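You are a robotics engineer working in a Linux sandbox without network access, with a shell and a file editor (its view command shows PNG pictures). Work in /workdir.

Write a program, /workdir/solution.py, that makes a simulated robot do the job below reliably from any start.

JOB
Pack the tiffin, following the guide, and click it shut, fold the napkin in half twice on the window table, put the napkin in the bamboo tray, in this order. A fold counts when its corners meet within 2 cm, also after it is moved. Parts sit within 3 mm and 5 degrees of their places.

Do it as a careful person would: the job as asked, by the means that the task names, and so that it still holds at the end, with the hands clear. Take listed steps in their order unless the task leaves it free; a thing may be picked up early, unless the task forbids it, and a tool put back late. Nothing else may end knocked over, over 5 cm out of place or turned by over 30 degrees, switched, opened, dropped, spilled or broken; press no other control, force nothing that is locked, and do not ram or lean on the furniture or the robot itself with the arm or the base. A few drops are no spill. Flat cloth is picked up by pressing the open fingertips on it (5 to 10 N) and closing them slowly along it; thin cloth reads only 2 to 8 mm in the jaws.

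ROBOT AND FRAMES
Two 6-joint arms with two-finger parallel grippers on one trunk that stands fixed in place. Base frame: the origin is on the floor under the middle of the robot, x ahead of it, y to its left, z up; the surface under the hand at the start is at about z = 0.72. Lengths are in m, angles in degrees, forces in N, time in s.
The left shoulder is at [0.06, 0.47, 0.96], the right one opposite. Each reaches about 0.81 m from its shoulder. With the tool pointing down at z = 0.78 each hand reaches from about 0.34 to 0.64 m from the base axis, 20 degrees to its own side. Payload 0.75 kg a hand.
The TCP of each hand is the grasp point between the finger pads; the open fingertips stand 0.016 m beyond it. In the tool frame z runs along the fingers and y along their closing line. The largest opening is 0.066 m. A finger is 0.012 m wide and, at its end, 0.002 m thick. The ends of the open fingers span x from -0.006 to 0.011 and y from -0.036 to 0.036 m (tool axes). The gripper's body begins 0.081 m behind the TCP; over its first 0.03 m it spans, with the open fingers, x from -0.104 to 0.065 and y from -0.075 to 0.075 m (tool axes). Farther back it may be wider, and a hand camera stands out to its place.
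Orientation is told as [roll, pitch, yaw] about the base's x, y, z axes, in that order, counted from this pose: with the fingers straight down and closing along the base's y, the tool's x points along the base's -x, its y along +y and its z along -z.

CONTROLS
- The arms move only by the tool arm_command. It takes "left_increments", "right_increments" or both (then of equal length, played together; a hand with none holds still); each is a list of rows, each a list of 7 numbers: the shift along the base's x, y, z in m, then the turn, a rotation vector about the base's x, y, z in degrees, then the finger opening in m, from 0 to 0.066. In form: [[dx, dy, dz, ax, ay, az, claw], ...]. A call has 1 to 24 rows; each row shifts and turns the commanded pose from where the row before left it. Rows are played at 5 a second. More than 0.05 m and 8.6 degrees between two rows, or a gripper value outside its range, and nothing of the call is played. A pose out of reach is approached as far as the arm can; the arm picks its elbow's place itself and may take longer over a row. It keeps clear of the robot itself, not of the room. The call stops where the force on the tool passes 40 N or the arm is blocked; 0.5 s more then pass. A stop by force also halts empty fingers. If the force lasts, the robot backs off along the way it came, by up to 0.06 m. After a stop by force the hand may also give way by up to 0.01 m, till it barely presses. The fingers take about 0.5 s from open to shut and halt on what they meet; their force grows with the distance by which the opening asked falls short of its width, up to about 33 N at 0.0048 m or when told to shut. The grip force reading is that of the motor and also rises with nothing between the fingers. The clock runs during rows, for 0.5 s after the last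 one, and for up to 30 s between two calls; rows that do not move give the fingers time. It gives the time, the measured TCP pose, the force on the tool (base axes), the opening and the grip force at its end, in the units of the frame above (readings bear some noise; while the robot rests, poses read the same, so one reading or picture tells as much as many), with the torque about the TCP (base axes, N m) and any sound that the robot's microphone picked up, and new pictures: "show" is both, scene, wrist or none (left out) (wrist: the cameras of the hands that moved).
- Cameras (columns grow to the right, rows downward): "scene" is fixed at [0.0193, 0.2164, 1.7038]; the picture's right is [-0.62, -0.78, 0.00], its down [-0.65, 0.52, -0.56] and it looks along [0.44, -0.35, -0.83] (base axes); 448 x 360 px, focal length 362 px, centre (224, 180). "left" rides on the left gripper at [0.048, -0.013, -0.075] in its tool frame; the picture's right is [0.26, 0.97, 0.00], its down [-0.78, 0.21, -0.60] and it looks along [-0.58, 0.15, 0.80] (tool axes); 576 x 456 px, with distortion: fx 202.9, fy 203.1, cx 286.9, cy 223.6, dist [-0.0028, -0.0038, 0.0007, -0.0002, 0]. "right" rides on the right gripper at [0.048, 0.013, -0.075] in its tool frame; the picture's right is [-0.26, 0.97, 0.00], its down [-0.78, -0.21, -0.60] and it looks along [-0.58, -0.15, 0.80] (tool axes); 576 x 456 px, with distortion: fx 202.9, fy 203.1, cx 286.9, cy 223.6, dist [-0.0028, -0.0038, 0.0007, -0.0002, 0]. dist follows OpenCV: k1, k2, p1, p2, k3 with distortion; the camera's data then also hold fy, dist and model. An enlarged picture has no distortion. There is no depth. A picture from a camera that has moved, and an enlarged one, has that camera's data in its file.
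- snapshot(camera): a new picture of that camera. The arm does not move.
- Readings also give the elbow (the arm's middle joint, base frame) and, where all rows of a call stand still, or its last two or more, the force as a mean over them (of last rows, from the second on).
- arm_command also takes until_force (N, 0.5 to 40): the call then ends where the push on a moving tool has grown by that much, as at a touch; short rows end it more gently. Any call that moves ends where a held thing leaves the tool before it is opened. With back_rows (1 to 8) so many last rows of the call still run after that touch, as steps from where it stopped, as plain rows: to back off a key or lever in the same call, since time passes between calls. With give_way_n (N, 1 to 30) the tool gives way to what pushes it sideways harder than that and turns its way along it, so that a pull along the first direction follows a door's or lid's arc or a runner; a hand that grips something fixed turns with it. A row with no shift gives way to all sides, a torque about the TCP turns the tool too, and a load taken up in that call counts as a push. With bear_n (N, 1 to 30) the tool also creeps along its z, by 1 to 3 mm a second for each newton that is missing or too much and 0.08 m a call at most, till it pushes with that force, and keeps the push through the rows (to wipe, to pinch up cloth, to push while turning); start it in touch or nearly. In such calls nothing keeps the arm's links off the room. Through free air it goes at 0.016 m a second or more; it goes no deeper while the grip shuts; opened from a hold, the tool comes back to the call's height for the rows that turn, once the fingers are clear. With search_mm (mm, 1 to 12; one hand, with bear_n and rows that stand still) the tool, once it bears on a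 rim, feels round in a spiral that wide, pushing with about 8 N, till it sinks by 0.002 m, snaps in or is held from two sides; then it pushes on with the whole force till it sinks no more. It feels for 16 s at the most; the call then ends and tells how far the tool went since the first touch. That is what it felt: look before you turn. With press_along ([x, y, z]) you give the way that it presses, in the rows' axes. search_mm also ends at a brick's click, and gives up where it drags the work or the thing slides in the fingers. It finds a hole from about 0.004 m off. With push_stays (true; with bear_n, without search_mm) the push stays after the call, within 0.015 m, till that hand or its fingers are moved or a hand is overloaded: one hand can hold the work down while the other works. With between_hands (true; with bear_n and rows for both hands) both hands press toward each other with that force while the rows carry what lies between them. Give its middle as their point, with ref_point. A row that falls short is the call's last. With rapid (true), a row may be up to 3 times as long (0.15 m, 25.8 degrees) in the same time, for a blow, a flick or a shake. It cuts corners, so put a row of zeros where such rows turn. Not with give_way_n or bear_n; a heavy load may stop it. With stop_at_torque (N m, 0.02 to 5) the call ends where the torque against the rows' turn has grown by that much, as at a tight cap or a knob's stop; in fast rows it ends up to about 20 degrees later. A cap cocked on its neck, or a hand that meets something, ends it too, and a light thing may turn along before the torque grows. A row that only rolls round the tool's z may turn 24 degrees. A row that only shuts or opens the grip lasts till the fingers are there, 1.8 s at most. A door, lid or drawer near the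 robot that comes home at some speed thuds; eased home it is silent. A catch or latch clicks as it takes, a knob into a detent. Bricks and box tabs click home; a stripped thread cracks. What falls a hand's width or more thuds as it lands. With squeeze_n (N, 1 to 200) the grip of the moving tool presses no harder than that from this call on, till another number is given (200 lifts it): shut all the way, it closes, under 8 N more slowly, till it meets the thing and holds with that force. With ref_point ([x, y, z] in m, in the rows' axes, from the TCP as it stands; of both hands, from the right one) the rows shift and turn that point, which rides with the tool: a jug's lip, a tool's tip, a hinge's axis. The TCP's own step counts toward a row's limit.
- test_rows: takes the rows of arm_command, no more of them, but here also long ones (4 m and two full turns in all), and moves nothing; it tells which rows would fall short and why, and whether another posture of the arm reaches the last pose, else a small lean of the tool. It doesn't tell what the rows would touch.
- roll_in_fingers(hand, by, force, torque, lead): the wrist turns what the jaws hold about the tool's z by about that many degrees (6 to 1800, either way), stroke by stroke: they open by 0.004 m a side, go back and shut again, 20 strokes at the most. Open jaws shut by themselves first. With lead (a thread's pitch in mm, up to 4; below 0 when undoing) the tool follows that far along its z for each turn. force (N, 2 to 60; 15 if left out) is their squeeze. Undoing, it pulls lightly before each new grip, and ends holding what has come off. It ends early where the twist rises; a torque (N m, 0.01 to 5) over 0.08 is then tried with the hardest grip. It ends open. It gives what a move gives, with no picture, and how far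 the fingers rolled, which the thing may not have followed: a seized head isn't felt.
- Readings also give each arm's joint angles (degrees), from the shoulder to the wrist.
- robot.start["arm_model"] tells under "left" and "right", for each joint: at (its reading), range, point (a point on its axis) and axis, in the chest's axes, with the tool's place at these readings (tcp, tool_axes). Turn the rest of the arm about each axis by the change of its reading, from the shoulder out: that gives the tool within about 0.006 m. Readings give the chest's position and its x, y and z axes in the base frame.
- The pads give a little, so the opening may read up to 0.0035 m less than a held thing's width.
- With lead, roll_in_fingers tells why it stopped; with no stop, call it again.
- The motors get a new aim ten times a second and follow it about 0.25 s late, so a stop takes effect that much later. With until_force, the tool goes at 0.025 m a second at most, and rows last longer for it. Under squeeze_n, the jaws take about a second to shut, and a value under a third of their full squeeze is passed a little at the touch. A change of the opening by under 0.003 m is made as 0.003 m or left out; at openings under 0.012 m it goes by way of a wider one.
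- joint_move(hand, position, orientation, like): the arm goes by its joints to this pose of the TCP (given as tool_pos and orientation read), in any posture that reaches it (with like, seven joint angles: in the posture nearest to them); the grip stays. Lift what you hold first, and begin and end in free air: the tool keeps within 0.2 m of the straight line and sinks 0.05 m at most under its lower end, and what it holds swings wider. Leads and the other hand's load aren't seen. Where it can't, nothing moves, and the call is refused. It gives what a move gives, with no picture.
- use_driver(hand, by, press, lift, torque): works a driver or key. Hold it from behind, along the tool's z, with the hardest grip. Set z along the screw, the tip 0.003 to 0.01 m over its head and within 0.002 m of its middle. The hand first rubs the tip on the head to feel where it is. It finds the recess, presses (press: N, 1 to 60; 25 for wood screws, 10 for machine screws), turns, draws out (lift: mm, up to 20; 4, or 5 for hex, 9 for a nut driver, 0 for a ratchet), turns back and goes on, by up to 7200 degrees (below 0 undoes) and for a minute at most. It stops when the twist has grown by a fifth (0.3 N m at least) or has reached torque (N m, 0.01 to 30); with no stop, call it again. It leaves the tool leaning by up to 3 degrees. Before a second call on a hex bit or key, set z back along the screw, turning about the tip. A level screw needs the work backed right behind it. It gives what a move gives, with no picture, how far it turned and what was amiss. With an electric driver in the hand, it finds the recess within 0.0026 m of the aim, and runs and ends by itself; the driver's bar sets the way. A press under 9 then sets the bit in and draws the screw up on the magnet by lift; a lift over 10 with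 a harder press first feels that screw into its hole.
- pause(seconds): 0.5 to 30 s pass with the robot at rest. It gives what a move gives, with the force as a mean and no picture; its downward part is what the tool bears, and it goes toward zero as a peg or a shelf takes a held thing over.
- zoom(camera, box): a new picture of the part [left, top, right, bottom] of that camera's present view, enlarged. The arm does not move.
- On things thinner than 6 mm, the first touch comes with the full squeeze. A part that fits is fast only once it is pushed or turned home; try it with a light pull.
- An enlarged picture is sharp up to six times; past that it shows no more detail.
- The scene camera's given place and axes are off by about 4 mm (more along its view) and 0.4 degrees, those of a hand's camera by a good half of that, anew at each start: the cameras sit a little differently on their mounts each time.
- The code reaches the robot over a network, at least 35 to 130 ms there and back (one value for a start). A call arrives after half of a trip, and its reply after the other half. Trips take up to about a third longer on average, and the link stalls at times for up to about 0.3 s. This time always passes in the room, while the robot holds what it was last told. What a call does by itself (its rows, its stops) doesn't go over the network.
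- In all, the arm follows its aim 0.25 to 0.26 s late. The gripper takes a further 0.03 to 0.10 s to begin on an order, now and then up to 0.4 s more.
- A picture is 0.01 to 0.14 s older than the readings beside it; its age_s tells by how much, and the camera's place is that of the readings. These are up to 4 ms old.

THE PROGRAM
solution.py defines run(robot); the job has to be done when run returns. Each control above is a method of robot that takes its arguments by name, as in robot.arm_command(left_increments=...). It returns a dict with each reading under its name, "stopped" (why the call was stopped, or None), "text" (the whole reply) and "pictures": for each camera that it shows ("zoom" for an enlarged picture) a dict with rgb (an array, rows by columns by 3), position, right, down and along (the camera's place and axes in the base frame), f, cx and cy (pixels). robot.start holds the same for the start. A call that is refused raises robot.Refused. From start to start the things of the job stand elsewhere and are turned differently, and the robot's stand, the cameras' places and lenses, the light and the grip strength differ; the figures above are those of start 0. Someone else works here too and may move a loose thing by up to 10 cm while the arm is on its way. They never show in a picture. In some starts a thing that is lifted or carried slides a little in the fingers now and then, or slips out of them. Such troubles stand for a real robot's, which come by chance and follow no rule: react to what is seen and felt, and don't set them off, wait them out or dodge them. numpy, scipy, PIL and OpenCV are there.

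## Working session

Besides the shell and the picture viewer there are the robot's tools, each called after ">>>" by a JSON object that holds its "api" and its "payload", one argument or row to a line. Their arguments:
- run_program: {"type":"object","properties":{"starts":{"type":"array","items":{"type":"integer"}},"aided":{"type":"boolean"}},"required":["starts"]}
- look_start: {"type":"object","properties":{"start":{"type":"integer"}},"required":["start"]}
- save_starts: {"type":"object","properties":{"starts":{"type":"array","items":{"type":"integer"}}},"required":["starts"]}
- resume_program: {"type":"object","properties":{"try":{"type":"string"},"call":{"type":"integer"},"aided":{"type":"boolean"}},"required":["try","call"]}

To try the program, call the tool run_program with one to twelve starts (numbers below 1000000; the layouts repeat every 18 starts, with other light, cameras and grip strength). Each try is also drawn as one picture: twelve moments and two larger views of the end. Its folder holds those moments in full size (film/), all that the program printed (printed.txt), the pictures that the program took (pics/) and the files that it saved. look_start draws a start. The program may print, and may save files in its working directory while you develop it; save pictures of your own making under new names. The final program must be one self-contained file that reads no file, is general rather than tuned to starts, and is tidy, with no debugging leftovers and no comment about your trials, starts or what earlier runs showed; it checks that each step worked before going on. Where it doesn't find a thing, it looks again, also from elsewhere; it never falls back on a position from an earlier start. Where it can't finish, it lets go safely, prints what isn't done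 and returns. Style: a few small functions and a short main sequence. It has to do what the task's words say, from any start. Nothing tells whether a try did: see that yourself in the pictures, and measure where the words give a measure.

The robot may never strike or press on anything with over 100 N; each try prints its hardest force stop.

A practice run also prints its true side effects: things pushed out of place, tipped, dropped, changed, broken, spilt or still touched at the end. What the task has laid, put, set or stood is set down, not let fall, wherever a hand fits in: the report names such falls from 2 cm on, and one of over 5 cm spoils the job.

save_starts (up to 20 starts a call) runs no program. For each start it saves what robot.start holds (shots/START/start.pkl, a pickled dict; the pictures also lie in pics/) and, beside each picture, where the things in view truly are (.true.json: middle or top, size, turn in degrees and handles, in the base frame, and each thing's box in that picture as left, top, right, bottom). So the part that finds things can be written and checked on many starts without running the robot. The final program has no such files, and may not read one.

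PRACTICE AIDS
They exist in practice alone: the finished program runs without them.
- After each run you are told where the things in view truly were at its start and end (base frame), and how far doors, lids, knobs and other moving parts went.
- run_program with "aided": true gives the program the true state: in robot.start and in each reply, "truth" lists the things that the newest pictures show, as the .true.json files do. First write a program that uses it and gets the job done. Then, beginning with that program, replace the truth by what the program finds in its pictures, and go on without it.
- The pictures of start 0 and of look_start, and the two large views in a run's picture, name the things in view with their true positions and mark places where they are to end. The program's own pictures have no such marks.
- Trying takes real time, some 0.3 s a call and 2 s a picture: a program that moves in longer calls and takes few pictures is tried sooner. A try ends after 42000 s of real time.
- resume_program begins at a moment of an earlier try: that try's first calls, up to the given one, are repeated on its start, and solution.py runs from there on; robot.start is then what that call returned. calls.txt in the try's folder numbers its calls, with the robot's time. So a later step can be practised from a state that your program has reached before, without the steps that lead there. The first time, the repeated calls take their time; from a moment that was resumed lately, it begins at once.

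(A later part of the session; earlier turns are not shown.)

View /workdir/v/a.png

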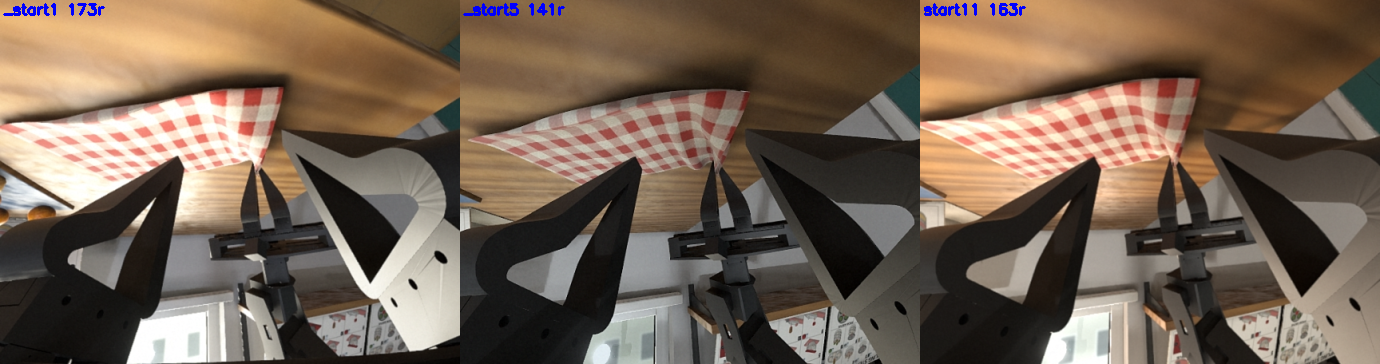

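```bash
cd /workdir && cat an10.py | head -30; sed -n 170,208p runs/115_start1/calls.txt | cut -c1-200; head -c 900 runs/115_start1/printed.txt
```

```text
import pickle,numpy as np,runpy,sys
G=runpy.run_path('lib.py'); globals().update({k:v for k,v in G.items() if not k.startswith('__')}); D=np.radians
def redness(view, points):
    pixels = view.project(points)
    rgb = sample(view.rgb, pixels)
    return np.minimum(rgb @ [1, -2, 1] / (rgb.sum(-1) + 20),CAP), sample(view.free, pixels) > 0.5
def hem(view, point, outward, reach=0.04,show=0):
    steps, along = np.arange(-reach, reach, 0.001), np.arange(-CHECKS, CHECKS, 0.001)
    red, seen = redness(view, at(point, TABLE_Z + 0.002) + steps[:, None, None] * outward + along[:, None] * np.cross(UP, outward))
    count = seen.sum(1) + 1e-6
    waves = (red - ((red * seen).sum(1) / count)[:, None]) * seen @ np.exp(2j * np.pi * along / CHECKS) / count
    clear = count > 30
    if show: print((np.abs(waves)*clear*1e3).round().astype(int)[::2].tolist())
    last = np.cumsum(clear * np.clip(np.abs(waves) - TH, -TH*.7, TH*.7)).argmax()
    if not 5 < last < len(steps) - 4 or not clear[last - 2:last + 4].all(): return np.nan
    return steps[last]+.0005
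def find_corner(view, guess, a, b):
    for outward, other in ((a, b), (b, a)) * 2:
        e=hem(view, guess - 0.034 * other, outward)
        if np.isnan(e): return guess*np.nan
        guess = guess + outward * e
    return guess
import os; CAP,TH=eval(os.environ.get('P','.12,.008'))
for run in sys.argv[1:]:
    st=pickle.load(open('runs/%s/state.pkl'%run,'rb'))
    class Rb: start=dict(pickle.load(open('shots/10/start.pkl','rb')),arm_model=st['model'])
    A={s:Arm(Rb,s) for s in('left','right')}
    for s in A: A[s].offsets,A[s].mount=st[s[0].upper()]
    tb=[o for o in st['T'] if o['name']=='blue board'][0]
    mine=lambda p:on_board(st['board'],(np.array(p)-at(tb['centre'],0))@turn(D(tb['yaw']+90)*UP))
170 278.0 s arm_command
171 279.2 s arm_command
172 283.9 s arm_command
173 284.0 s snapshot
174 285.2 s arm_command
175 286.0 s arm_command
176 286.9 s arm_command
177 287.7 s arm_command
178 288.5 s arm_command
179 289.4 s arm_command
180 290.2 s arm_command
181 291.1 s arm_command
182 293.5 s arm_command
183 294.7 s arm_command
184 296.0 s arm_command
185 297.2 s arm_command
186 298.5 s arm_command
187 300.9 s arm_command
188 301.7 s arm_command
189 302.6 s arm_command
190 303.4 s arm_command
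191 304.3 s arm_command
192 304.4 s zoom
193 306.5 s arm_command
194 310.1 s arm_command
195 311.7 s arm_command
196 312.9 s pause
197 319.5 s arm_command
198 320.4 s arm_command
199 321.2 s arm_command
200 322.0 s arm_command
201 324.1 s arm_command
202 326.1 s arm_command
203 327.0 s arm_command
204 330.0 s arm_command
205 330.2 s snapshot
206 333.7 s arm_command
207 333.8 s snapshot
208 337.3 s arm_command
near 0.266 box [452,170] [261,255] -9 ~l-0.0/+0.2r-0.4/+0.1 l+3r-1 ~l+0.4/-0.1 l-2 w 2.3 2.3 <l-1,32> <r-1,32> hang [-3,-7] 
  F1 [[-3,-4],[-3,2]]
box [421,8] [134,267] -160 table 350 0.5 15 ~l-0.7/-0.2 slid [-10,9] [[-2,-4],[-4,2]] ~l-0.6/-0.1 slid [6,-1] [[-3,-4],[-3,2]] face 2.1 [[-4,-5],[-3,2]] ~r-0.3/-0.3 back -60 [[-6,-2],[-2,3]] end -17 ~r-0.6/-0.2 MISHAP the napkin's hem is not in the fingers
  !! t=311.7 ['stopped in row 2 (left hand): the force on the tool changed by as much as was asked; the commanded pose now li']
box [410,59] [132,259] -156 table 350 0.5 15 ~l-0.6/-0.0 slid [-8,6] [[0,-4],[1,2]] ~l-0.4/-0.2 slid [1,-1] [[0,-4],[1,1]] face 2.1 [[-1,-4],[2,1]] ~r-0.4/-0.2 back -60 [[-3,-3],[2,0]] end -11 ~r+0.1/+0.0 MISHAP the napkin's hem is not in the fingers
box [414,59] [131,257] -153 table 350 0.5 15 ~l-0.7/-0.1 slid [-9,9] [[1,-4],[2,2]] ~l-0.3/+0.1 slid [2,-2] [[0,-4],[
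```

```bash
cd /workdir && cat >> t_h.py <<'E'
def resumed(robot,folder):
    import glob
    VAR=eval(open('/workdir/var.txt').read()); k=int(open('/workdir/k.txt').read()); open('/workdir/k.txt','w').write(str(k+1)); V=VAR[k%len(VAR)]; print(V,end=' '); globals().update(V)
    r=robot.snapshot(camera='scene'); b=lambda T:np.array([o for o in T if o['name']=='blue board'][0]['centre'])
    f=min(glob.glob('/workdir/runs/%s_start*/state.pkl'%folder),key=lambda f:np.linalg.norm(b(pickle.load(open(f,'rb'))['T'])-b(r['truth'])))
    d=Dev(robot,f); d.note(r); hooks(d)
    for A in (d.L,d.R): A.opening=A.width*(A.width>.005)
    return d
E
python3 - <<'E'
import re
s=open('t_h.py').read()
s=s.replace("        if tag=='hang':","        if tag=='see': return cam(a[1],a[0]) if len(a)>1 else None\n        if tag=='hang':")
open('t_h.py','w').write(s)
s=open('src/70_napkin.py').read()
s=s.replace('''    press_on({arm: tip_pose(end + (0.016 - shift) * ahead, rot)})
''','''    press_on({arm: tip_pose(end + (END_IN - shift) * ahead, rot)})
    DEBUG("see", "on", arm)
''').replace('''    arm.opening = 0.0
    lift_off([arm], 0.01)
''','''    arm.opening = 0.0
    DEBUG("see", "shut", arm)
    lift_off([arm], 0.01)
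    DEBUG("see", "raised", arm)
''').replace("TURN_YAW = -np.pi","TURN_YAW = -np.pi\nEND_IN = 0.022")
open('src/70_napkin.py','w').write(s)
E
cat > t56.py <<'E'
def run(robot):
    d=resumed(robot,'115'); left,right=d.L,d.R; d.stage=2
    try:
        way, corner = SECOND_WAY, beside(left.tip, SECOND_WAY, -STUB - 0.006, -INSET)
        rots = {left: hand_pose(way + np.pi / 2, -0.3, way + np.pi / 2), right: hand_pose(way + np.pi / 2, 0.45, way + np.pi / 2)}
        DEBUG("back", corner, way)
        pinch_end(right, rots[right], beside(corner, way, 0, INSET + SPAN), way)
        far = lay_over(left, right, rots, beside(corner, way, NAPKIN, 0), way)
        right.move(*right.reaching(right.tip + 0.08 * UP - 0.04 * heading(way + np.pi / 2), right.rot))
        DEBUG("up", far, way)
        smooth(left, beside(far, way, -SHORT - 0.018, 0.015), way)
        DEBUG("folded", far, way)
    except Trouble as e: print('TROUBLE',e)
    finally: d.save()
E
echo "[{}]" > var.txt; echo 0 > k.txt; cat t_common.py t_h.py t56.py > t.py; ./build.sh t.py
```

```text
(no output)
```

>>> {"api": "resume_program", "payload": {
  "try": "115_start1",
  "call": 171,
  "aided": true
}}

```text
start 1: the program ran to its end; ended at 306 s after 24 calls; force stops 0; side effects: tf napkin is still touched; picture: runs/116_start1/film.png
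truly, at the start (base frame, m): yellow rice tin middle [0.578, -0.411, 0.752], turned -90.0 degrees; roti roll middle [0.342, -0.412, 0.739], turned 0.0 degrees; roti roll middle [0.402, -0.412, 0.739], turned 0.0 degrees; roti roll middle [0.455, -0.423, 0.739], turned 15.0 degrees; laddoo sweet middle [0.549, -0.202, 0.747], turned -90.0 degrees; laddoo sweet middle [0.549, -0.277, 0.747], turned -90.0 degrees; laddoo sweet middle [0.625, -0.17, 0.747], turned -158.0 degrees; laddoo sweet middle [0.641, -0.254, 0.747], turned -134.0 degrees; red tiffin tin middle [0.383, -0.549, 0.752], turned -90.0 degrees; green tiffin tin middle [0.469, -0.675, 0.755], turned -90.0 degrees; tiffin lid middle [0.568, -0.562, 0.744], turned -90.0 degrees; napkin middle [0.452, 0.172, 0.72], its own corners [[0.339, 0.326, 0.721], [0.299, 0.069, 0.721], [0.558, 0.025, 0.721], [0.598, 0.282, 0.722]], 100% lying open; tray top [0.415, -0.239, 0.733], turned -90.0 degrees; bamboo tray middle [0.415, -0.239, 0.739], turned -90.0 degrees; blue board middle [0.483, -0.437, 0.724], turned -90.0 degrees
truly, at the end (base frame, m): yellow rice tin middle [0.578, -0.411, 0.752], turned -90.0 degrees; roti roll middle [0.342, -0.412, 0.739], turned 0.0 degrees; roti roll middle [0.402, -0.412, 0.739], turned 0.0 degrees; roti roll middle [0.455, -0.423, 0.739], turned 15.0 degrees; laddoo sweet middle [0.549, -0.202, 0.747], turned -90.0 degrees; laddoo sweet middle [0.549, -0.277, 0.747], turned -90.0 degrees; laddoo sweet middle [0.625, -0.17, 0.747], turned -158.0 degrees; laddoo sweet middle [0.641, -0.254, 0.747], turned -134.0 degrees; red tiffin tin middle [0.383, -0.549, 0.752], turned -90.0 degrees; green tiffin tin middle [0.469, -0.675, 0.755], turned -90.0 degrees; tiffin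 lid middle [0.568, -0.562, 0.744], turned -90.0 degrees; napkin middle [0.41, 0.058, 0.724], its own corners [[0.427, 0.185, 0.741], [0.516, -0.03, 0.721], [0.517, -0.031, 0.722], [0.425, 0.183, 0.747]], 49% lying open; tray top [0.415, -0.239, 0.733], turned -90.0 degrees; bamboo tray middle [0.415, -0.239, 0.739], turned -90.0 degrees
{} back -60 [[2,-3],[1,0]] end 14 ~r-0.3/-0.0 TROUBLE the napkin's hem is not in the fingers
```

View /workdir/runs/116_start1/m.png

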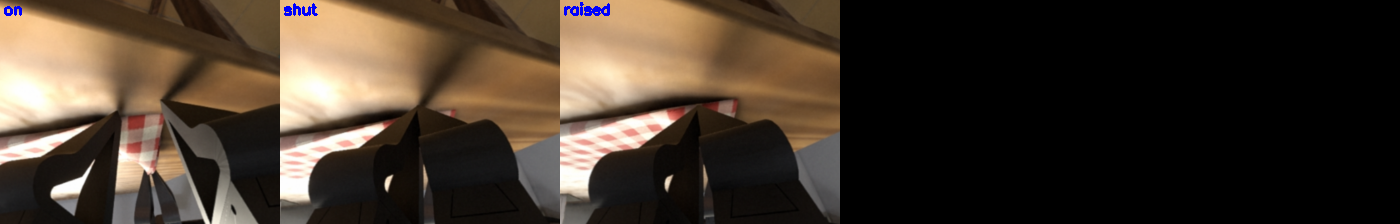

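```bash
cd /workdir && cat > an12.py <<'E'
import pickle,numpy as np,runpy,sys,cv2
G=runpy.run_path('lib.py'); globals().update({k:v for k,v in G.items() if not k.startswith('__')}); D=np.radians
from vc import bycall
np.set_printoptions(suppress=True,precision=3)
ims=[]
for a in sys.argv[1:]:
    run,idx=a.split(':'); st=pickle.load(open('runs/%s/state.pkl'%run,'rb')); Lg=bycall(run)
    class Rb: start=dict(pickle.load(open('shots/10/start.pkl','rb')),arm_model=st['model'])
    A={s:Arm(Rb,s) for s in('left','right')}
    for s in A: A[s].offsets,A[s].mount=st[s[0].upper()]
    for i in idx.split(','):
        e=Lg[int(i)]; arm=A[e['side']]; arm.q,arm.width=e['q'],e['width']; v=View(e['pic'],arm)
        way=SECOND_WAY; ahead=heading(way); out=heading(way+np.pi/2)
        end=at(arm.tip-.035*ahead,TABLE_Z)
        s=np.arange(-.04,.1,.0005); t=np.arange(-.04,.14,.0005)
        grid=end+.001*UP+s[None,:,None]*ahead+t[:,None,None]*out
        im=np.ascontiguousarray(sample(v.rgb,v.project(grid))[...,::-1].clip(0,255).astype(np.uint8))
        cv2.drawMarker(im,(80,80),(255,0,0)); 
        for k in range(0,14): cv2.line(im,(0,80+k*20),(6,80+k*20),(0,0,0))
        cv2.putText(im,a[-12:]+' '+i,(3,14),0,.45,(255,0,0),1); ims.append(im)
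        try: c=find_corner(v,end-.014*out,-ahead,-out); print(run,i,(c-end)@ahead,(c-end)@out); cv2.circle(im,(int(80+2000*(c-end)@ahead),int(80+2000*(c-end)@out)),3,(0,255,0),-1)
        except Mishap as m: print(m)
cv2.imwrite('v/a.png',np.hstack(ims))
E
python3 an12.py 115_start1:173,289 115_start5:141 115_start11:163
```

```text
115_start1 173 -0.014000000000000103 0.003999999999999943
115_start1 289 -0.007000000000000077 0.002999999999999927
115_start5 141 -0.01800000000000008 0.01299999999999997
115_start11 163 -0.012000000000000097 0.001999999999999932
```

View /workdir/v/a.png

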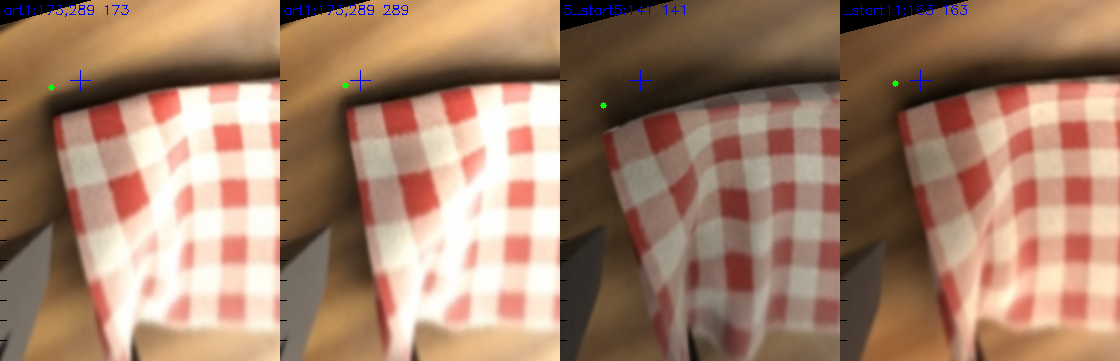

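```bash
cd /workdir && cat t53.py; cat runs/112_start28/printed.txt
```

```text
CASES={28:(.417,.010),19:(.418,.007),23:(.417,.011),18:(.415,.011)}
VAR=eval(open('/workdir/var.txt').read())
S,OVER,EL,STOP,RINS,AXIS,W0,RBACK,RES,STUB,SPAN2,HI,LA,LR,ZL=28,.018,1.0,9,.031,-60,.034,-.004,0,.012,.118,.12,.3,.45,.011
def table_edge(arm):
    plan,scores=Plan((0.45,0.32),(0.12,0.08),0.001),[]
    slants=np.radians(np.arange(-4,4.1,0.5)); arm.opening=OPEN
    for y,z in ((0.2,0.93),(0.28,0.9)):
        arm.move(*arm.reaching(np.array([0.38,y,z]),hand_pose(0))); view=look(arm)
        layers,seen=plan.lay(view,view.layers,TABLE_Z)
        step=np.minimum(np.linalg.norm(np.gradient(layers,axis=1),axis=2),0.1)*cv2.erode(seen,disc(2))
        i,j=np.indices(step.shape)
        scores.append([map_coordinates(step,[i,j+s*(i-120)],order=1).mean(0) for s in slants])
    score=np.min(scores,0); k,j=np.unravel_index(score.argmax(),score.shape)
    return at(plan.xy[120,j],TABLE_Z),slants[k],score.max(),np.median(score)
def run(robot):
    k=int(open('/workdir/k.txt').read()); DRY or open('/workdir/k.txt','w').write(str(k+1)); V=VAR[int(os.environ.get('K',k))%len(VAR)]; print(V,end=' '); globals().update(V)
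    d=Dev(robot,'/workdir/data/s108_%d.pkl'%S); L,R=d.L,d.R; napkin_hooks(d); d.stage=2; hook(d); globals().update(DEBUG=lambda *a:None)
    m=lambda x:str((np.array(x)*1e3).round().astype(int).tolist()).replace(' ',''); ims=[]; near=d.board[0]-.22
    if DRY: R.move(*R.reaching(P(.38,0,.94),hand_pose(1.5))); L.move(P(.33,.3,.96),hand_pose(.5))
    fake=[None]
    def cs(): return fake[0] if DRY else np.array([mine(d,c) for c in corners(d)])
    def see(tag,cams='l',half=.1):
        if DRY: return print(tag,*['%s %s q%s l%d'%(A.side[0],m(A.tip),np.degrees(A.q).round().astype(int),np.degrees(np.arccos(-A.rot[2,2]))) for A in (L,R)])
        for c in cams:
            im=d.scene(L.tip if half<.11 else at(cs().mean(0),.75),half)['pictures']['zoom']['rgb'] if c=='s' else d.look(R if c=='r' else L,tag).rgb[20:360,75:500]
            if c=='x': continue
            im=cv2.resize(im[...,::-1].clip(0,255).astype(np.uint8),(280,224)); cv2.putText(im,tag+' '+c,(3,14),0,.5,(255,0,0),2); ims.append(im)
        ims and cv2.imwrite('m.png',np.vstack([np.hstack((ims+[ims[0]*0]*5)[5*i:5*i+5]) for i in range((len(ims)+4)//5)]))
        c=cs(); print(tag,'c0',m(c[0]),m(c[3]-c[0]),'c1',m(c[1]),m(c[2]-c[1]),'L',m(L.tip),'w %.1f %.1f'%(L.width*1e3,R.width*1e3),'MAX %d'%(1e3*max(np.linalg.norm(a-b) for a in c for b in c)) if tag[:3]=='end' else '')
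    a=D(AXIS); u3,v3=-heading(a),heading(a+np.pi/2); C3=P(max(near+.02,.285),.135,TABLE_Z)+.13*v3
    try:
        if not RES:
            park(R); mid=P(*CASES[S],TABLE_Z); u,v=heading(D(110)),heading(D(20))
            E,slant,*q=table_edge(L)
            if DRY: E,slant=P(.45,float(os.environ.get('Y',.3)),TABLE_Z),0; near=float(os.environ.get('NEAR',.21))
            print('edge',m(E),np.degrees(slant),q)
            # slide
            u2,v2=heading(slant+D(93)),heading(slant+D(3)); C=E+(max(near+.15,.41)-E[0])*heading(slant)+OVER*heading(slant+np.pi/2)
            fake[0]=np.array([mid+.13*u+.065*v]*4); see('start','x'); c=cs()[[0,3]].mean(0)
            slide_napkin(L,tip_pose(c-.045*u-.055*v,hand_pose(D(110))),(C-.045*u2-.055*v2)-(c-.045*u-.055*v),slant+D(-17))
            L.move(*tip_pose(C+.07*UP,hand_pose(slant))); fake[0]=np.array([C]*4); see('slid','ls',.15)
            # face pinch
            n=heading(slant+np.pi/2); c=cs()[[0,3]].mean(0); print('over',m((cs()[[0,3]]-E)@n))
            grip=at(c-.014*v2-n*(STUB-.002),TABLE_Z); rot=hand_pose(slant,EL,slant-np.pi/2); L.opening=.026
            L.move(*tip_pose(grip+.05*n+.06*UP,rot)); L.move(*tip_pose(grip+.035*n-.002*UP,rot),within=.002); see('before','ls',.06)
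            L.move(*tip_pose(grip+.003*n-.001*UP,rot),step=.008,within=.0015); see('in','l')
            L.opening=.012; L.move(*tip_pose(grip+.001*UP,rot),step=.004); L.grip(0.0,2,squeeze_n=200); see('shut','ls',.06)
            held=(cs()[[0,3]]-L.tip)@L.rot; print('held',m(held))
            if STOP<1: return
            sweep({L:[tip_pose(grip+.005*UP-k*.022*n,hand_pose(slant,EL*(1-.7*k),slant-np.pi/2)) for k in (0,.5,1)]},.01); see('up','l')
            # drag back
            fake[0]=np.array([C,C-.26*u2,C-.26*u2,C]); t=cs()[[1,2]].mean(0); R.opening=.04
            pose=R.reaching(at(t+.03*u2-.075*v2,TABLE_Z),hand_pose(D(63))); R.move(*R.reaching(pose[0]+.12*UP,pose[1])); press_on({R:pose},dict(PRESS,bear_n=4)); see('pressR','x')
            goalR=C3-.23*u3-.075*v3; goalL=C3-.018*u3-.014*v3; r0,l0,R0,L0=R.tip,L.tip,R.rot,L.rot
            R1,L1=hand_pose(D(63+87)+a,.1,D(63+87)+a),hand_pose(a+np.pi/2,.25,a)
            for k in (.25,.5,.75,1,1):
                rows={}
                for A,p0,p1,r_0,r_1 in ((R,r0,goalR,R0,R1),(L,l0,goalL,L0,L1)):
                    pos,r=tip_pose(p0+(p1-p0)*k,turn(turn_between(r_0,r_1)*k)@r_0); sh=pos-A.pos
                    rows[A]=[[*at(sh,0)/6,*np.degrees(turn_between(A.rot,r))/6,A.opening]]*6
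                play(rows,**dict(PRESS,bear_n=4)); print('lag',m(R.tip-(r0+(goalR-r0)*k)),m(L.tip-(l0+(goalL-l0)*k)),R.force.round(),end=' ')
            print(); lift_off([R],.016); lift_off([L],.006); R.move(*R.reaching(R.tip+.07*UP,R.rot)); fake[0]=np.array([C3,C3-.26*u3,C3-.26*u3,C3]); see('back','rs',.17)
        else:
            L.opening=0
            if DRY: L.move(*tip_pose(C3-.022*u3-.014*v3+.008*UP,hand_pose(a+np.pi/2,.25,a))); R.move(*R.reaching(P(.45,-.04,.83),hand_pose(D(90)))); fake[0]=np.array([C3,C3-.26*u3,C3-.26*u3,C3])
            see('res','x')
        t=cs()[[1,2]].mean(0); u3=unit(at(L.tip+.014*v3-t,0)); v3=np.cross(u3,UP); a=bearing(-u3); print('axis',np.degrees(a))
        rotL=lambda f=0:leaning(f,a)@hand_pose(a+np.pi/2,LA,a-np.pi/2); rotR=hand_pose(a+np.pi/2,LR,a+np.pi/2)
        inner=at(t+(.26-RINS)*u3-SPAN2*v3,TABLE_Z); R.opening=W0; L.move(*tip_pose(at(L.tip,.73),rotL()),step=.01)
        pos,rot=tip_pose(inner+W0/2*u3,rotR)
        R.move(*R.reaching(pos+rot@TIP+.06*UP-.02*u3,rot)); see('overE','r'); press_on({R:(pos,rot)}); see('pressE','r')
        play({R:[[*-.002*u3,0,0,0,w] for w in np.arange(W0-.004,.0105,-.004)]+[[*-.002*u3,0,0,0,0]]*2+[[0]*7]*2},**PRESS); R.opening=0; lift_off([R],.01); see('shutE','rl')
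        l0,r0=L.tip,R.tip
        def go(steps,goal):
            sweep({L:[L.reaching(at(l0+(goal+STUB*u3-.014*v3-l0)*k,TABLE_Z+z),rotL(),a) for k,z in steps],
                   R:[R.reaching(at(r0+(goal+(RINS+RBACK)*u3-SPAN2*v3-r0)*k,TABLE_Z+z+.004),rotR) for k,z in steps]},.015)
        go(((0,.04),(0,.09),(0,HI)),t); see('top','s',.15); fake[0]=DRY and fake[0]+.08*u3; t=cs()[[1,2]].mean(0); go(((.2,HI-.01),(.45,.09),(.75,.055)),t); see('near','lrs',.12); t=cs()[[1,2]].mean(0)
        go(((.95,.025),(1,ZL)),t)
        go(((1,ZL),),cs()[[1,2]].mean(0))
        see('down','lrs',.12); L.opening=R.opening=.012; play({A:[[0]*6+[.012]]*2 for A in (L,R)}); see('open','lr')
        sweep({A:[A.reaching(A.tip-(w+e)*u3+z*UP,A.rot,a) for w,z in ((.018,0),(.025,.03),(.025,.07))] for A,e in ((L,0),(R,.012))},.01); see('end','lr'); R.move(*R.reaching(R.tip+.05*UP-.03*v3,R.rot)); park(L); park(R); see('end2','s',.12)
    except Trouble as e: print('TROUBLE',e)
    finally: d.save()
{'RES': 1} res c0 [404,177,751] [2,0,-2] c1 [523,-22,721] [4,-2,1] L [394,176,733] w 1.8 39.6 
axis -59.90442289348807
overE c0 [415,173,753] [1,0,-3] c1 [523,-21,721] [4,-2,1] L [398,173,738] w 1.8 33.6 
pressE c0 [415,172,753] [2,1,-3] c1 [521,-21,721] [3,-3,1] L [398,173,738] w 1.8 33.7 
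shutE c0 [414,172,753] [2,0,-3] c1 [513,-20,721] [3,-2,1] L [398,173,738] w 1.8 1.8 
top c0 [413,167,852] [2,0,-3] c1 [487,25,721] [4,-1,1] L [396,168,836] w 1.8 1.8 
near c0 [467,56,794] [1,0,-3] c1 [486,30,721] [3,-1,1] L [451,58,779] w 1.8 1.8 
down c0 [480,31,747] [2,0,-2] c1 [486,30,721] [3,0,1] L [467,29,733] w 1.8 1.8 
open c0 [483,30,748] [-3,-4,-2] c1 [486,29,721] [3,0,1] L [475,37,732] w 11.8 11.8 
end c0 [487,14,748] [3,-19,-20] c1 [486,29,721] [3,0,1] L [485,10,795] w 11.8 11.8 MAX 35
end2 c0 [487,14,748] [3,-19,-20] c1 [486,29,721] [3,0,1] L [333,294,969] w 11.8 11.8 MAX 35
```

View /workdir/runs/112_start28/m.png

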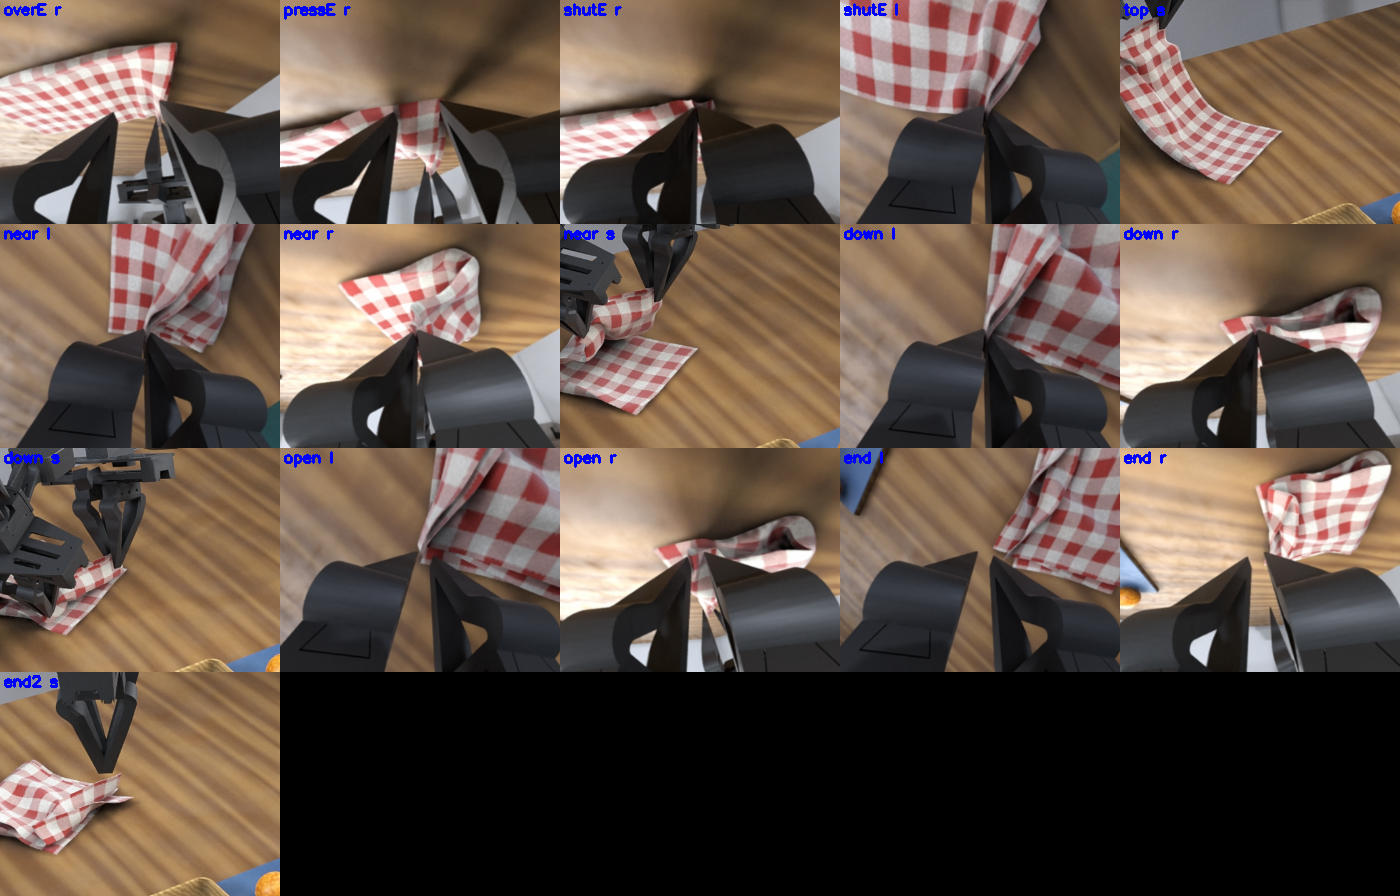

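```bash
cd /workdir && cat >> an12.py <<'E'
E
sed -i 's/^        try: c=find_corner.*/        print(run,i,[round(1e3*hem(v,end+t*out,-ahead)) for t in (.012,.022,.032,.042)],[round(1e3*hem(v,end+s_*ahead,-out)) for s_ in (.02,.03,.04,.06,.08)])\n&/' an12.py && python3 an12.py 115_start1:173,289,403 115_start5:141 115_start11:163 116_start1:174 2>&1 | tail -12; python3 -c "
import pickle;s=pickle.load(open('shots/10/start.pkl','rb'));print(s['arm_model']['right']['range'])"; grep -n "end\b" runs/115_start1/*.py 2>/dev/null | head; ls runs/115_start1
```

```text
115_start1 173 [-35, -14, 14, 14] [-4, -2, -4, -1, 0]
115_start1 173 -0.014000000000000103 0.003999999999999943
Traceback (most recent call last):
  File "/workdir/an12.py", line 21, in <module>
    print(run,i,[round(1e3*hem(v,end+t*out,-ahead)) for t in (.012,.022,.032,.042)],[round(1e3*hem(v,end+s_*ahead,-out)) for s_ in (.02,.03,.04,.06,.08)])
                           ~~~^^^^^^^^^^^^^^^^^^^^
  File "lib.py", line 1264, in hem
    raise Mishap("the napkin's edge is not in sight")
<run_path>.Mishap: the napkin's edge is not in sight
[[-175.0, 175.0], [-104.0, 70.0], [0.0, 0.0], [2.0, 178.0], [-175.0, 175.0], [-105.0, 126.0], [-175.0, 175.0]]
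109:            axes.append(rot @ axis)
110:            points.append(rot @ point + shift)
154:            path.append(self.inverse(pos, rot, path[-1]))
200:            rows.append([*shift, *np.degrees(spin), self.opening])
414:            points.append(edge[clear]), found.append(pixels[clear]), across.append(outward[clear])
458:        found.append((value, *xy, yaw))
481:        points.append(edge[clear]), found.append(pixels[clear]), across.append(outward[clear])
523:                misses.append(((view.project(points) - pixels) * outward).sum(1))
543:ROTI = np.vstack([ring(0.0125, end, 36)[:, [2, 0, 1]] * [1, 1, 0.82] for end in (-0.033, 0.033)])
634:            colours.append(sample(view.rgb, pixels)[seen & (sample(view.free, pixels) > 0.5)])
calls.txt
film
film.png
m.png
pics
printed.txt
solution.py
state.pkl
```

```bash
cd /workdir && python3 - <<'E'
s=open('src/70_napkin.py').read()
s=s.replace("0.02, 0.016, 0.014, 0.102","0.02, 0.016, 0.014, 0.08").replace("beside(end, way, 0, -0.022)","beside(end, way, 0, -0.018)").replace("END_IN = 0.022","END_IN, RLEAN = 0.025, 0.6").replace("hand_pose(way + np.pi / 2, 0.45, way + np.pi / 2)","hand_pose(way + np.pi / 2, RLEAN, way + np.pi / 2)")
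open('src/70_napkin.py','w').write(s)
E
sed -i 's/2, 0.45, way/2, RLEAN, way/' t56.py; cat t_common.py t_h.py t55.py > t.py; ./build.sh t.py; DRY=1 python3 dry.py 10 | grep -v "hands [012] " | cut -c1-200 | tail -20; cat t_common.py t_h.py t56.py > t.py; ./build.sh t.py; sed -n 165,173p runs/115_start1/calls.txt
```

```text
survey [428,16,720] [417,10,720] -160
face l [398,303,722] q[ -2  45 120  81  58 -73] l57 r [309,-330,951] q[ 29 -10 120   0  71  57] l0 
back l [401,174,740] q[ 38  33 107  11  29  59] l13 r [453,-37,835] q[ 47  53  45   4  78 -44] l5 
  [near! call 74 hands 29 trunk 7 table 43]
  [near! call 75 hands 29 trunk 7 table 43]
  [near! call 76 hands 29 trunk 7 table 43]
  [near! call 77 hands 29 trunk 7 table 43]
  [near! call 78 hands 29 trunk -2 table 33]
  [near! call 79 hands 30 trunk -2 table 28]
  [near! call 80 hands 29 trunk 3 table 28]
  [near! call 81 hands 29 trunk 1 table 29]
  [near! call 82 hands 30 trunk 1 table 29]
  [near! call 83 hands 30 trunk 2 table 28]
far l [439,115,811] q[36 47 63 16 78 62] l17 r [368,70,822] q[ 67  44  72 -32  39  58] l34 
set l [485,43,731] q[37 63 50 25 62 54] l23 r [406,16,735] q[ 60  49  82 -43  24  66] l34 
up l [489,37,780] q[37 60 46 24 68 57] l23 r [372,-13,864] q[ 62  28  93 -32  34  54] l33 
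folded l [470,47,750] q[45 62 44  1 72 74] l2 r [372,-13,864] q[ 62  28  93 -32  34  54] l33 
survey [412,48,720] [400,45,720] 30
survey [380,0,720] [380,0,720] 180
dry ok 264.0000000000001 150
165 273.2 s arm_command
166 274.1 s arm_command
167 274.9 s arm_command
168 275.9 s arm_command
169 276.7 s arm_command
170 278.0 s arm_command
171 279.2 s arm_command
172 283.9 s arm_command
173 284.0 s snapshot
```

```bash
cd /workdir && sed -i 's/END_IN, RLEAN = 0.025, 0.6/END_IN, RLEAN = 0.025, 0.52/' src/70_napkin.py; cat t_common.py t_h.py t55.py > t.py; ./build.sh t.py; DRY=1 python3 dry.py 10 | grep -v "hands [012] " | cut -c1-200 | grep near | tail -22 | awk '{print $3,$5,$7}' | tr '\n' ';'; cat t_common.py t_h.py t56.py > t.py; ./build.sh t.py
```

```text
74 18 22;75 18 22;76 18 22;77 18 22;78 18 17;79 18 17;80 17 19;81 17 19;82 18 20;83 18 22;84 18 29;85 19 33;88 17 70;89 16 99;90 14 98;91 14 98;92 16 96;
```

>>> {"api": "resume_program", "payload": {
  "try": "115_start1",
  "call": 171,
  "aided": true
}}

```text
start 1: the program ran to its end; ended at 341 s after 54 calls; force stops 0; side effects: none; picture: runs/117_start1/film.png
truly, at the start (base frame, m): yellow rice tin middle [0.578, -0.411, 0.752], turned -90.0 degrees; roti roll middle [0.342, -0.412, 0.739], turned 0.0 degrees; roti roll middle [0.402, -0.412, 0.739], turned 0.0 degrees; roti roll middle [0.455, -0.423, 0.739], turned 15.0 degrees; laddoo sweet middle [0.549, -0.202, 0.747], turned -90.0 degrees; laddoo sweet middle [0.549, -0.277, 0.747], turned -90.0 degrees; laddoo sweet middle [0.625, -0.17, 0.747], turned -158.0 degrees; laddoo sweet middle [0.641, -0.254, 0.747], turned -134.0 degrees; red tiffin tin middle [0.383, -0.549, 0.752], turned -90.0 degrees; green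 tiffin tin middle [0.469, -0.675, 0.755], turned -90.0 degrees; tiffin lid middle [0.568, -0.562, 0.744], turned -90.0 degrees; napkin middle [0.452, 0.172, 0.72], its own corners [[0.339, 0.326, 0.721], [0.299, 0.069, 0.721], [0.558, 0.025, 0.721], [0.598, 0.282, 0.722]], 100% lying open; tray top [0.415, -0.239, 0.733], turned -90.0 degrees; bamboo tray middle [0.415, -0.239, 0.739], turned -90.0 degrees; blue board middle [0.483, -0.437, 0.724], turned -90.0 degrees
truly, at the end (base frame, m): yellow rice tin middle [0.578, -0.411, 0.752], turned -90.0 degrees; roti roll middle [0.342, -0.412, 0.739], turned 0.0 degrees; roti roll middle [0.402, -0.412, 0.739], turned 0.0 degrees; roti roll middle [0.455, -0.423, 0.739], turned 15.0 degrees; laddoo sweet middle [0.549, -0.202, 0.747], turned -90.0 degrees; laddoo sweet middle [0.549, -0.277, 0.747], turned -90.0 degrees; laddoo sweet middle [0.625, -0.17, 0.747], turned -158.0 degrees; laddoo sweet middle [0.641, -0.254, 0.747], turned -134.0 degrees; red tiffin tin middle [0.383, -0.549, 0.752], turned -90.0 degrees; green tiffin tin middle [0.469, -0.675, 0.755], turned -90.0 degrees; tiffin lid middle [0.568, -0.562, 0.744], turned -90.0 degrees; napkin middle [0.4, 0.057, 0.726], its own corners [[0.457, 0.092, 0.727], [0.479, 0.043, 0.721], [0.481, 0.043, 0.721], [0.471, 0.065, 0.73]], 25% lying open; tray top [0.415, -0.239, 0.733], turned -90.0 degrees; bamboo tray middle [0.415, -0.239, 0.739], turned -90.0 degrees
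{} back -60 [[2,-3],[1,0]] end 13   !! t=295.5 ['right hand out of reach, approached as far as the arm can: row 1 (row 1: joint 2 at its end (1 is at the shoul']
~r+1.3/-0.1 Rw 2.5 far [474,34] set [[-30,11,14],[-30,6,22],[0,0,-1],[0,0,0]] 
  F2 [[-54,5,6],[-24,3,9],[-1,-1,0],[1,1,0]] MAX 55 t=341
```

View /workdir/runs/117_start1/m.png

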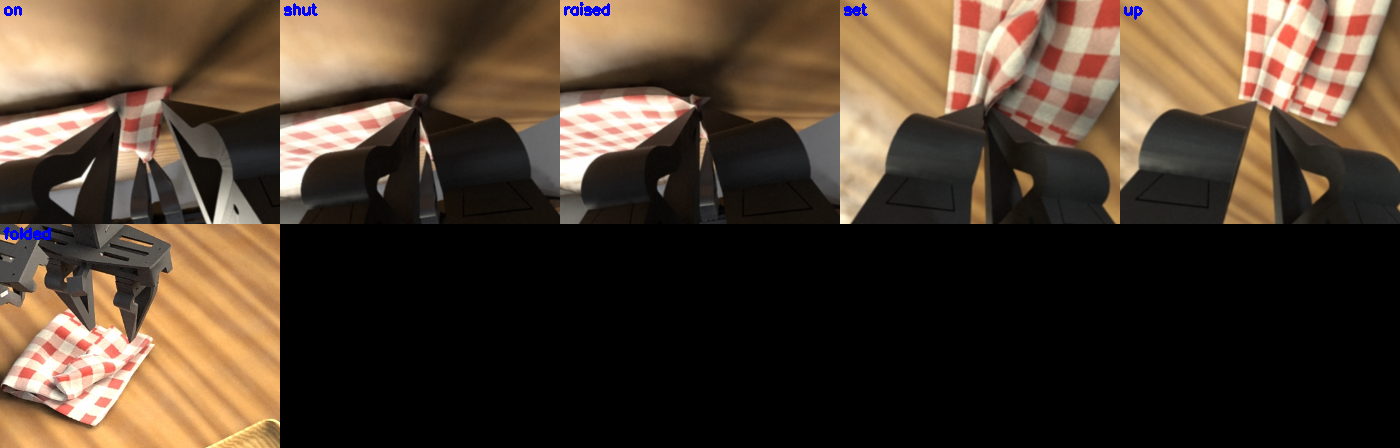

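```bash
cd /workdir; cat > an13.py <<'E'
import pickle,numpy as np,runpy
G=runpy.run_path('lib.py'); globals().update({k:v for k,v in G.items() if not k.startswith('__')}); D=np.radians
class Rb: start=pickle.load(open('shots/10/start.pkl','rb'))
L,R=Arm(Rb,'left'),Arm(Rb,'right')
print(L.shoulder,R.shoulder,[np.linalg.norm(L.points[i]-L.tcp).round(3) for i in range(6)])
def ok(A,tip,rot,el=.45):
    q=A.posture(*tip_pose(np.array(tip),rot),margin=.06); return q is not None and q[2]>el
for w in (-60,-75,-90,-105):
    way=D(w)
    for s in (-.3,0,.2):
        print('L way',w,'side',s,[[ (x,b,next((round(y,2) for y in np.arange(-.1,.3,.01) if ok(L,(x,y,.728),leaning(-b,way)@hand_pose(way+np.pi/2,s,way+np.pi/2))),None)) for b in (.35,.5,.7)] for x in (.40,.44)])
for w in (-60,-75,-90):
    way=D(w)
    for z,b in((.72,0),(.72,.15),(.85,.3),(.85,.5),(.85,.7)):
        print('R way',w,'z',z,'b',b,[(x,next((round(y,2) for y in np.arange(.35,-.1,-.01) if ok(R,(x,y,z),leaning(-b,way)@hand_pose(way+np.pi/2,.52,way+np.pi/2),.6)),None)) for x in (.33,.36)])
E
python3 an13.py | sed 's/np.float64//g'
```

```text
[0.0601 0.47   0.96  ] [ 0.0601 -0.47    0.96  ] [(0.551), (0.547), (0.327), (0.205), (0.2), (0.095)]
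L way -60 side -0.3 [[(0.4, 0.35, (0.12)), (0.4, 0.5, (0.16)), (0.4, 0.7, (0.24))], [(0.44, 0.35, (0.17)), (0.44, 0.5, (0.22)), (0.44, 0.7, None)]]
L way -60 side 0 [[(0.4, 0.35, (0.09)), (0.4, 0.5, (0.14)), (0.4, 0.7, (0.2))], [(0.44, 0.35, (0.13)), (0.44, 0.5, (0.18)), (0.44, 0.7, (0.25))]]
L way -60 side 0.2 [[(0.4, 0.35, (0.09)), (0.4, 0.5, (0.13)), (0.4, 0.7, (0.19))], [(0.44, 0.35, (0.12)), (0.44, 0.5, (0.16)), (0.44, 0.7, (0.23))]]
L way -75 side -0.3 [[(0.4, 0.35, (0.13)), (0.4, 0.5, (0.17)), (0.4, 0.7, (0.23))], [(0.44, 0.35, (0.18)), (0.44, 0.5, (0.22)), (0.44, 0.7, (0.29))]]
L way -75 side 0 [[(0.4, 0.35, (0.09)), (0.4, 0.5, (0.13)), (0.4, 0.7, (0.19))], [(0.44, 0.35, (0.12)), (0.44, 0.5, (0.17)), (0.44, 0.7, (0.22))]]
L way -75 side 0.2 [[(0.4, 0.35, (0.07)), (0.4, 0.5, (0.11)), (0.4, 0.7, (0.16))], [(0.44, 0.35, (0.1)), (0.44, 0.5, (0.14)), (0.44, 0.7, (0.19))]]
L way -90 side -0.3 [[(0.4, 0.35, (0.13)), (0.4, 0.5, (0.17)), (0.4, 0.7, (0.22))], [(0.44, 0.35, (0.18)), (0.44, 0.5, (0.21)), (0.44, 0.7, (0.26))]]
L way -90 side 0 [[(0.4, 0.35, (0.08)), (0.4, 0.5, (0.11)), (0.4, 0.7, (0.16))], [(0.44, 0.35, (0.11)), (0.44, 0.5, (0.14)), (0.44, 0.7, (0.19))]]
L way -90 side 0.2 [[(0.4, 0.35, (0.05)), (0.4, 0.5, (0.08)), (0.4, 0.7, (0.13))], [(0.44, 0.35, (0.08)), (0.44, 0.5, (0.11)), (0.44, 0.7, (0.16))]]
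L way -105 side -0.3 [[(0.4, 0.35, (0.13)), (0.4, 0.5, (0.16)), (0.4, 0.7, (0.19))], [(0.44, 0.35, (0.17)), (0.44, 0.5, (0.19)), (0.44, 0.7, (0.23))]]
L way -105 side 0 [[(0.4, 0.35, (0.06)), (0.4, 0.5, (0.09)), (0.4, 0.7, (0.13))], [(0.44, 0.35, (0.09)), (0.44, 0.5, (0.12)), (0.44, 0.7, (0.16))]]
L way -105 side 0.2 [[(0.4, 0.35, (0.03)), (0.4, 0.5, (0.06)), (0.4, 0.7, (0.1))], [(0.44, 0.35, (0.05)), (0.44, 0.5, (0.08)), (0.44, 0.7, (0.12))]]
R way -60 z 0.72 b 0 [(0.33, (0.12)), (0.36, (0.11))]
R way -60 z 0.72 b 0.15 [(0.33, (0.14)), (0.36, (0.13))]
R way -60 z 0.85 b 0.3 [(0.33, (0.18)), (0.36, (0.16))]
R way -60 z 0.85 b 0.5 [(0.33, (0.2)), (0.36, (0.19))]
R way -60 z 0.85 b 0.7 [(0.33, (0.22)), (0.36, (0.21))]
R way -75 z 0.72 b 0 [(0.33, (0.1)), (0.36, (0.09))]
R way -75 z 0.72 b 0.15 [(0.33, (0.13)), (0.36, (0.12))]
R way -75 z 0.85 b 0.3 [(0.33, (0.17)), (0.36, (0.15))]
R way -75 z 0.85 b 0.5 [(0.33, (0.2)), (0.36, (0.19))]
R way -75 z 0.85 b 0.7 [(0.33, (0.23)), (0.36, (0.21))]
R way -90 z 0.72 b 0 [(0.33, (0.08)), (0.36, (0.07))]
R way -90 z 0.72 b 0.15 [(0.33, (0.1)), (0.36, (0.09))]
R way -90 z 0.85 b 0.3 [(0.33, (0.15)), (0.36, (0.14))]
R way -90 z 0.85 b 0.5 [(0.33, (0.18)), (0.36, (0.17))]
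R way -90 z 0.85 b 0.7 [(0.33, (0.22)), (0.36, (0.21))]
```

```bash
cd /workdir && python3 - <<'E'
s=open('src/70_napkin.py').read()
old=s[s.index('    settle(poses(1, 0.011), 0.002)'):s.index('def smooth(')]
new='''    settle(poses(1, SET_Z), 0.002)
    DEBUG("set", far, way)
    return far


def tip_over(arms, way):
    """Let the standing hem go: the front fingers make room, and the rear ones push it over."""
    ahead, widths = heading(way), np.arange(0, 0.045, 0.006)
    starts = {arm: (arm.pos, arm.rot) for arm in arms}
    play({arm: [[*0.003 * ahead + RISE / 8 * UP, 0, 0, 0, width] for width in (*widths, widths[-1])] for arm in arms})
    for arm in arms:
        arm.opening = widths[-1]
    DEBUG("up", ahead, way)
    sweep({arm: [(pos + (0.021 + step) * ahead + rise * UP, rot) for step, rise in PUSH] for arm, (pos, rot) in starts.items()}, 0.005)
    DEBUG("up", ahead, way)
    lift_off(arms, 0.02)


'''
s=s.replace(old,new).replace("END_IN, RLEAN = 0.025, 0.52","END_IN, RLEAN, SET_Z, RISE, PUSH = 0.025, 0.52, 0.008, 0.005, ((0.01, 0.005), (0.02, 0))").replace("SHORT, WIDE = 0.031, 0.007","SHORT, WIDE = 0.022, 0.002")
s=s.replace('''    right.move(*right.reaching(right.tip + 0.08 * UP - 0.04 * heading(way + np.pi / 2), right.rot))
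    DEBUG("up", far, way)
''','''    tip_over(rots, way)
    right.move(*right.reaching(right.tip + 0.08 * UP - 0.04 * heading(way + np.pi / 2), right.rot))
    DEBUG("folded", far, way)
''')
open('src/70_napkin.py','w').write(s)
s=open('t56.py').read()
s=s.replace('''        right.move(*right.reaching(right.tip + 0.08''','''        tip_over(rots, way)
        right.move(*right.reaching(right.tip + 0.08''').replace('''        DEBUG("up", far, way)''','''        DEBUG("folded", far, way)''')
open('t56.py','w').write(s)
s=open('t_h.py').read()
s=s.replace("if tag=='up': return cam(L,tag)","if tag=='up': cam(L,tag); cam(R,tag); return p('up',four(a[1]))").replace("if tag=='set': cam(L,tag);","if tag=='set': cam(L,tag); cam(R,tag);")
open('t_h.py','w').write(s)
E
echo "[dict(END_IN=.008),dict(END_IN=.016)]" > var.txt; echo 0 > k.txt; cat t_common.py t_h.py t55.py > t.py; ./build.sh t.py; DRY=1 python3 dry.py 10 | grep -v "hands [012] " | cut -c1-200 | grep -v "near! .*hands [12][0-9] " | tail; cat t_common.py t_h.py t56.py > t.py; ./build.sh t.py
```

```text
survey [428,16,720] [417,10,720] -160
face l [398,303,722] q[ -2  45 120  81  58 -73] l57 r [309,-330,951] q[ 29 -10 120   0  71  57] l0 
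back l [401,174,740] q[ 38  33 107  11  29  59] l13 r [453,-37,835] q[ 47  53  45   4  78 -44] l5 
far l [439,110,811] q[37 48 61 16 78 62] l17 r [368,65,822] q[ 66  45  69 -25  43  50] l30 
set l [485,33,728] q[38 63 50 27 59 52] l24 r [406,5,732] q[ 59  49  81 -31  27  54] l29 
up l [500,15,729] q[38 71 34 25 67 57] l24 r [418,-22,725] q[ 56  47  85 -31  25  52] l28 
mishap l [500,15,729] q[38 71 34 25 67 57] l24 r [418,-22,725] q[ 56  47  85 -31  25  52] l28 (Mishap('the left arm cannot reach [0.511 0.006 0.741]'),)
survey [417,10,720] [400,45,720] -160
survey [380,0,720] [380,0,720] 180
dry ok 259.0000000000001 142
```

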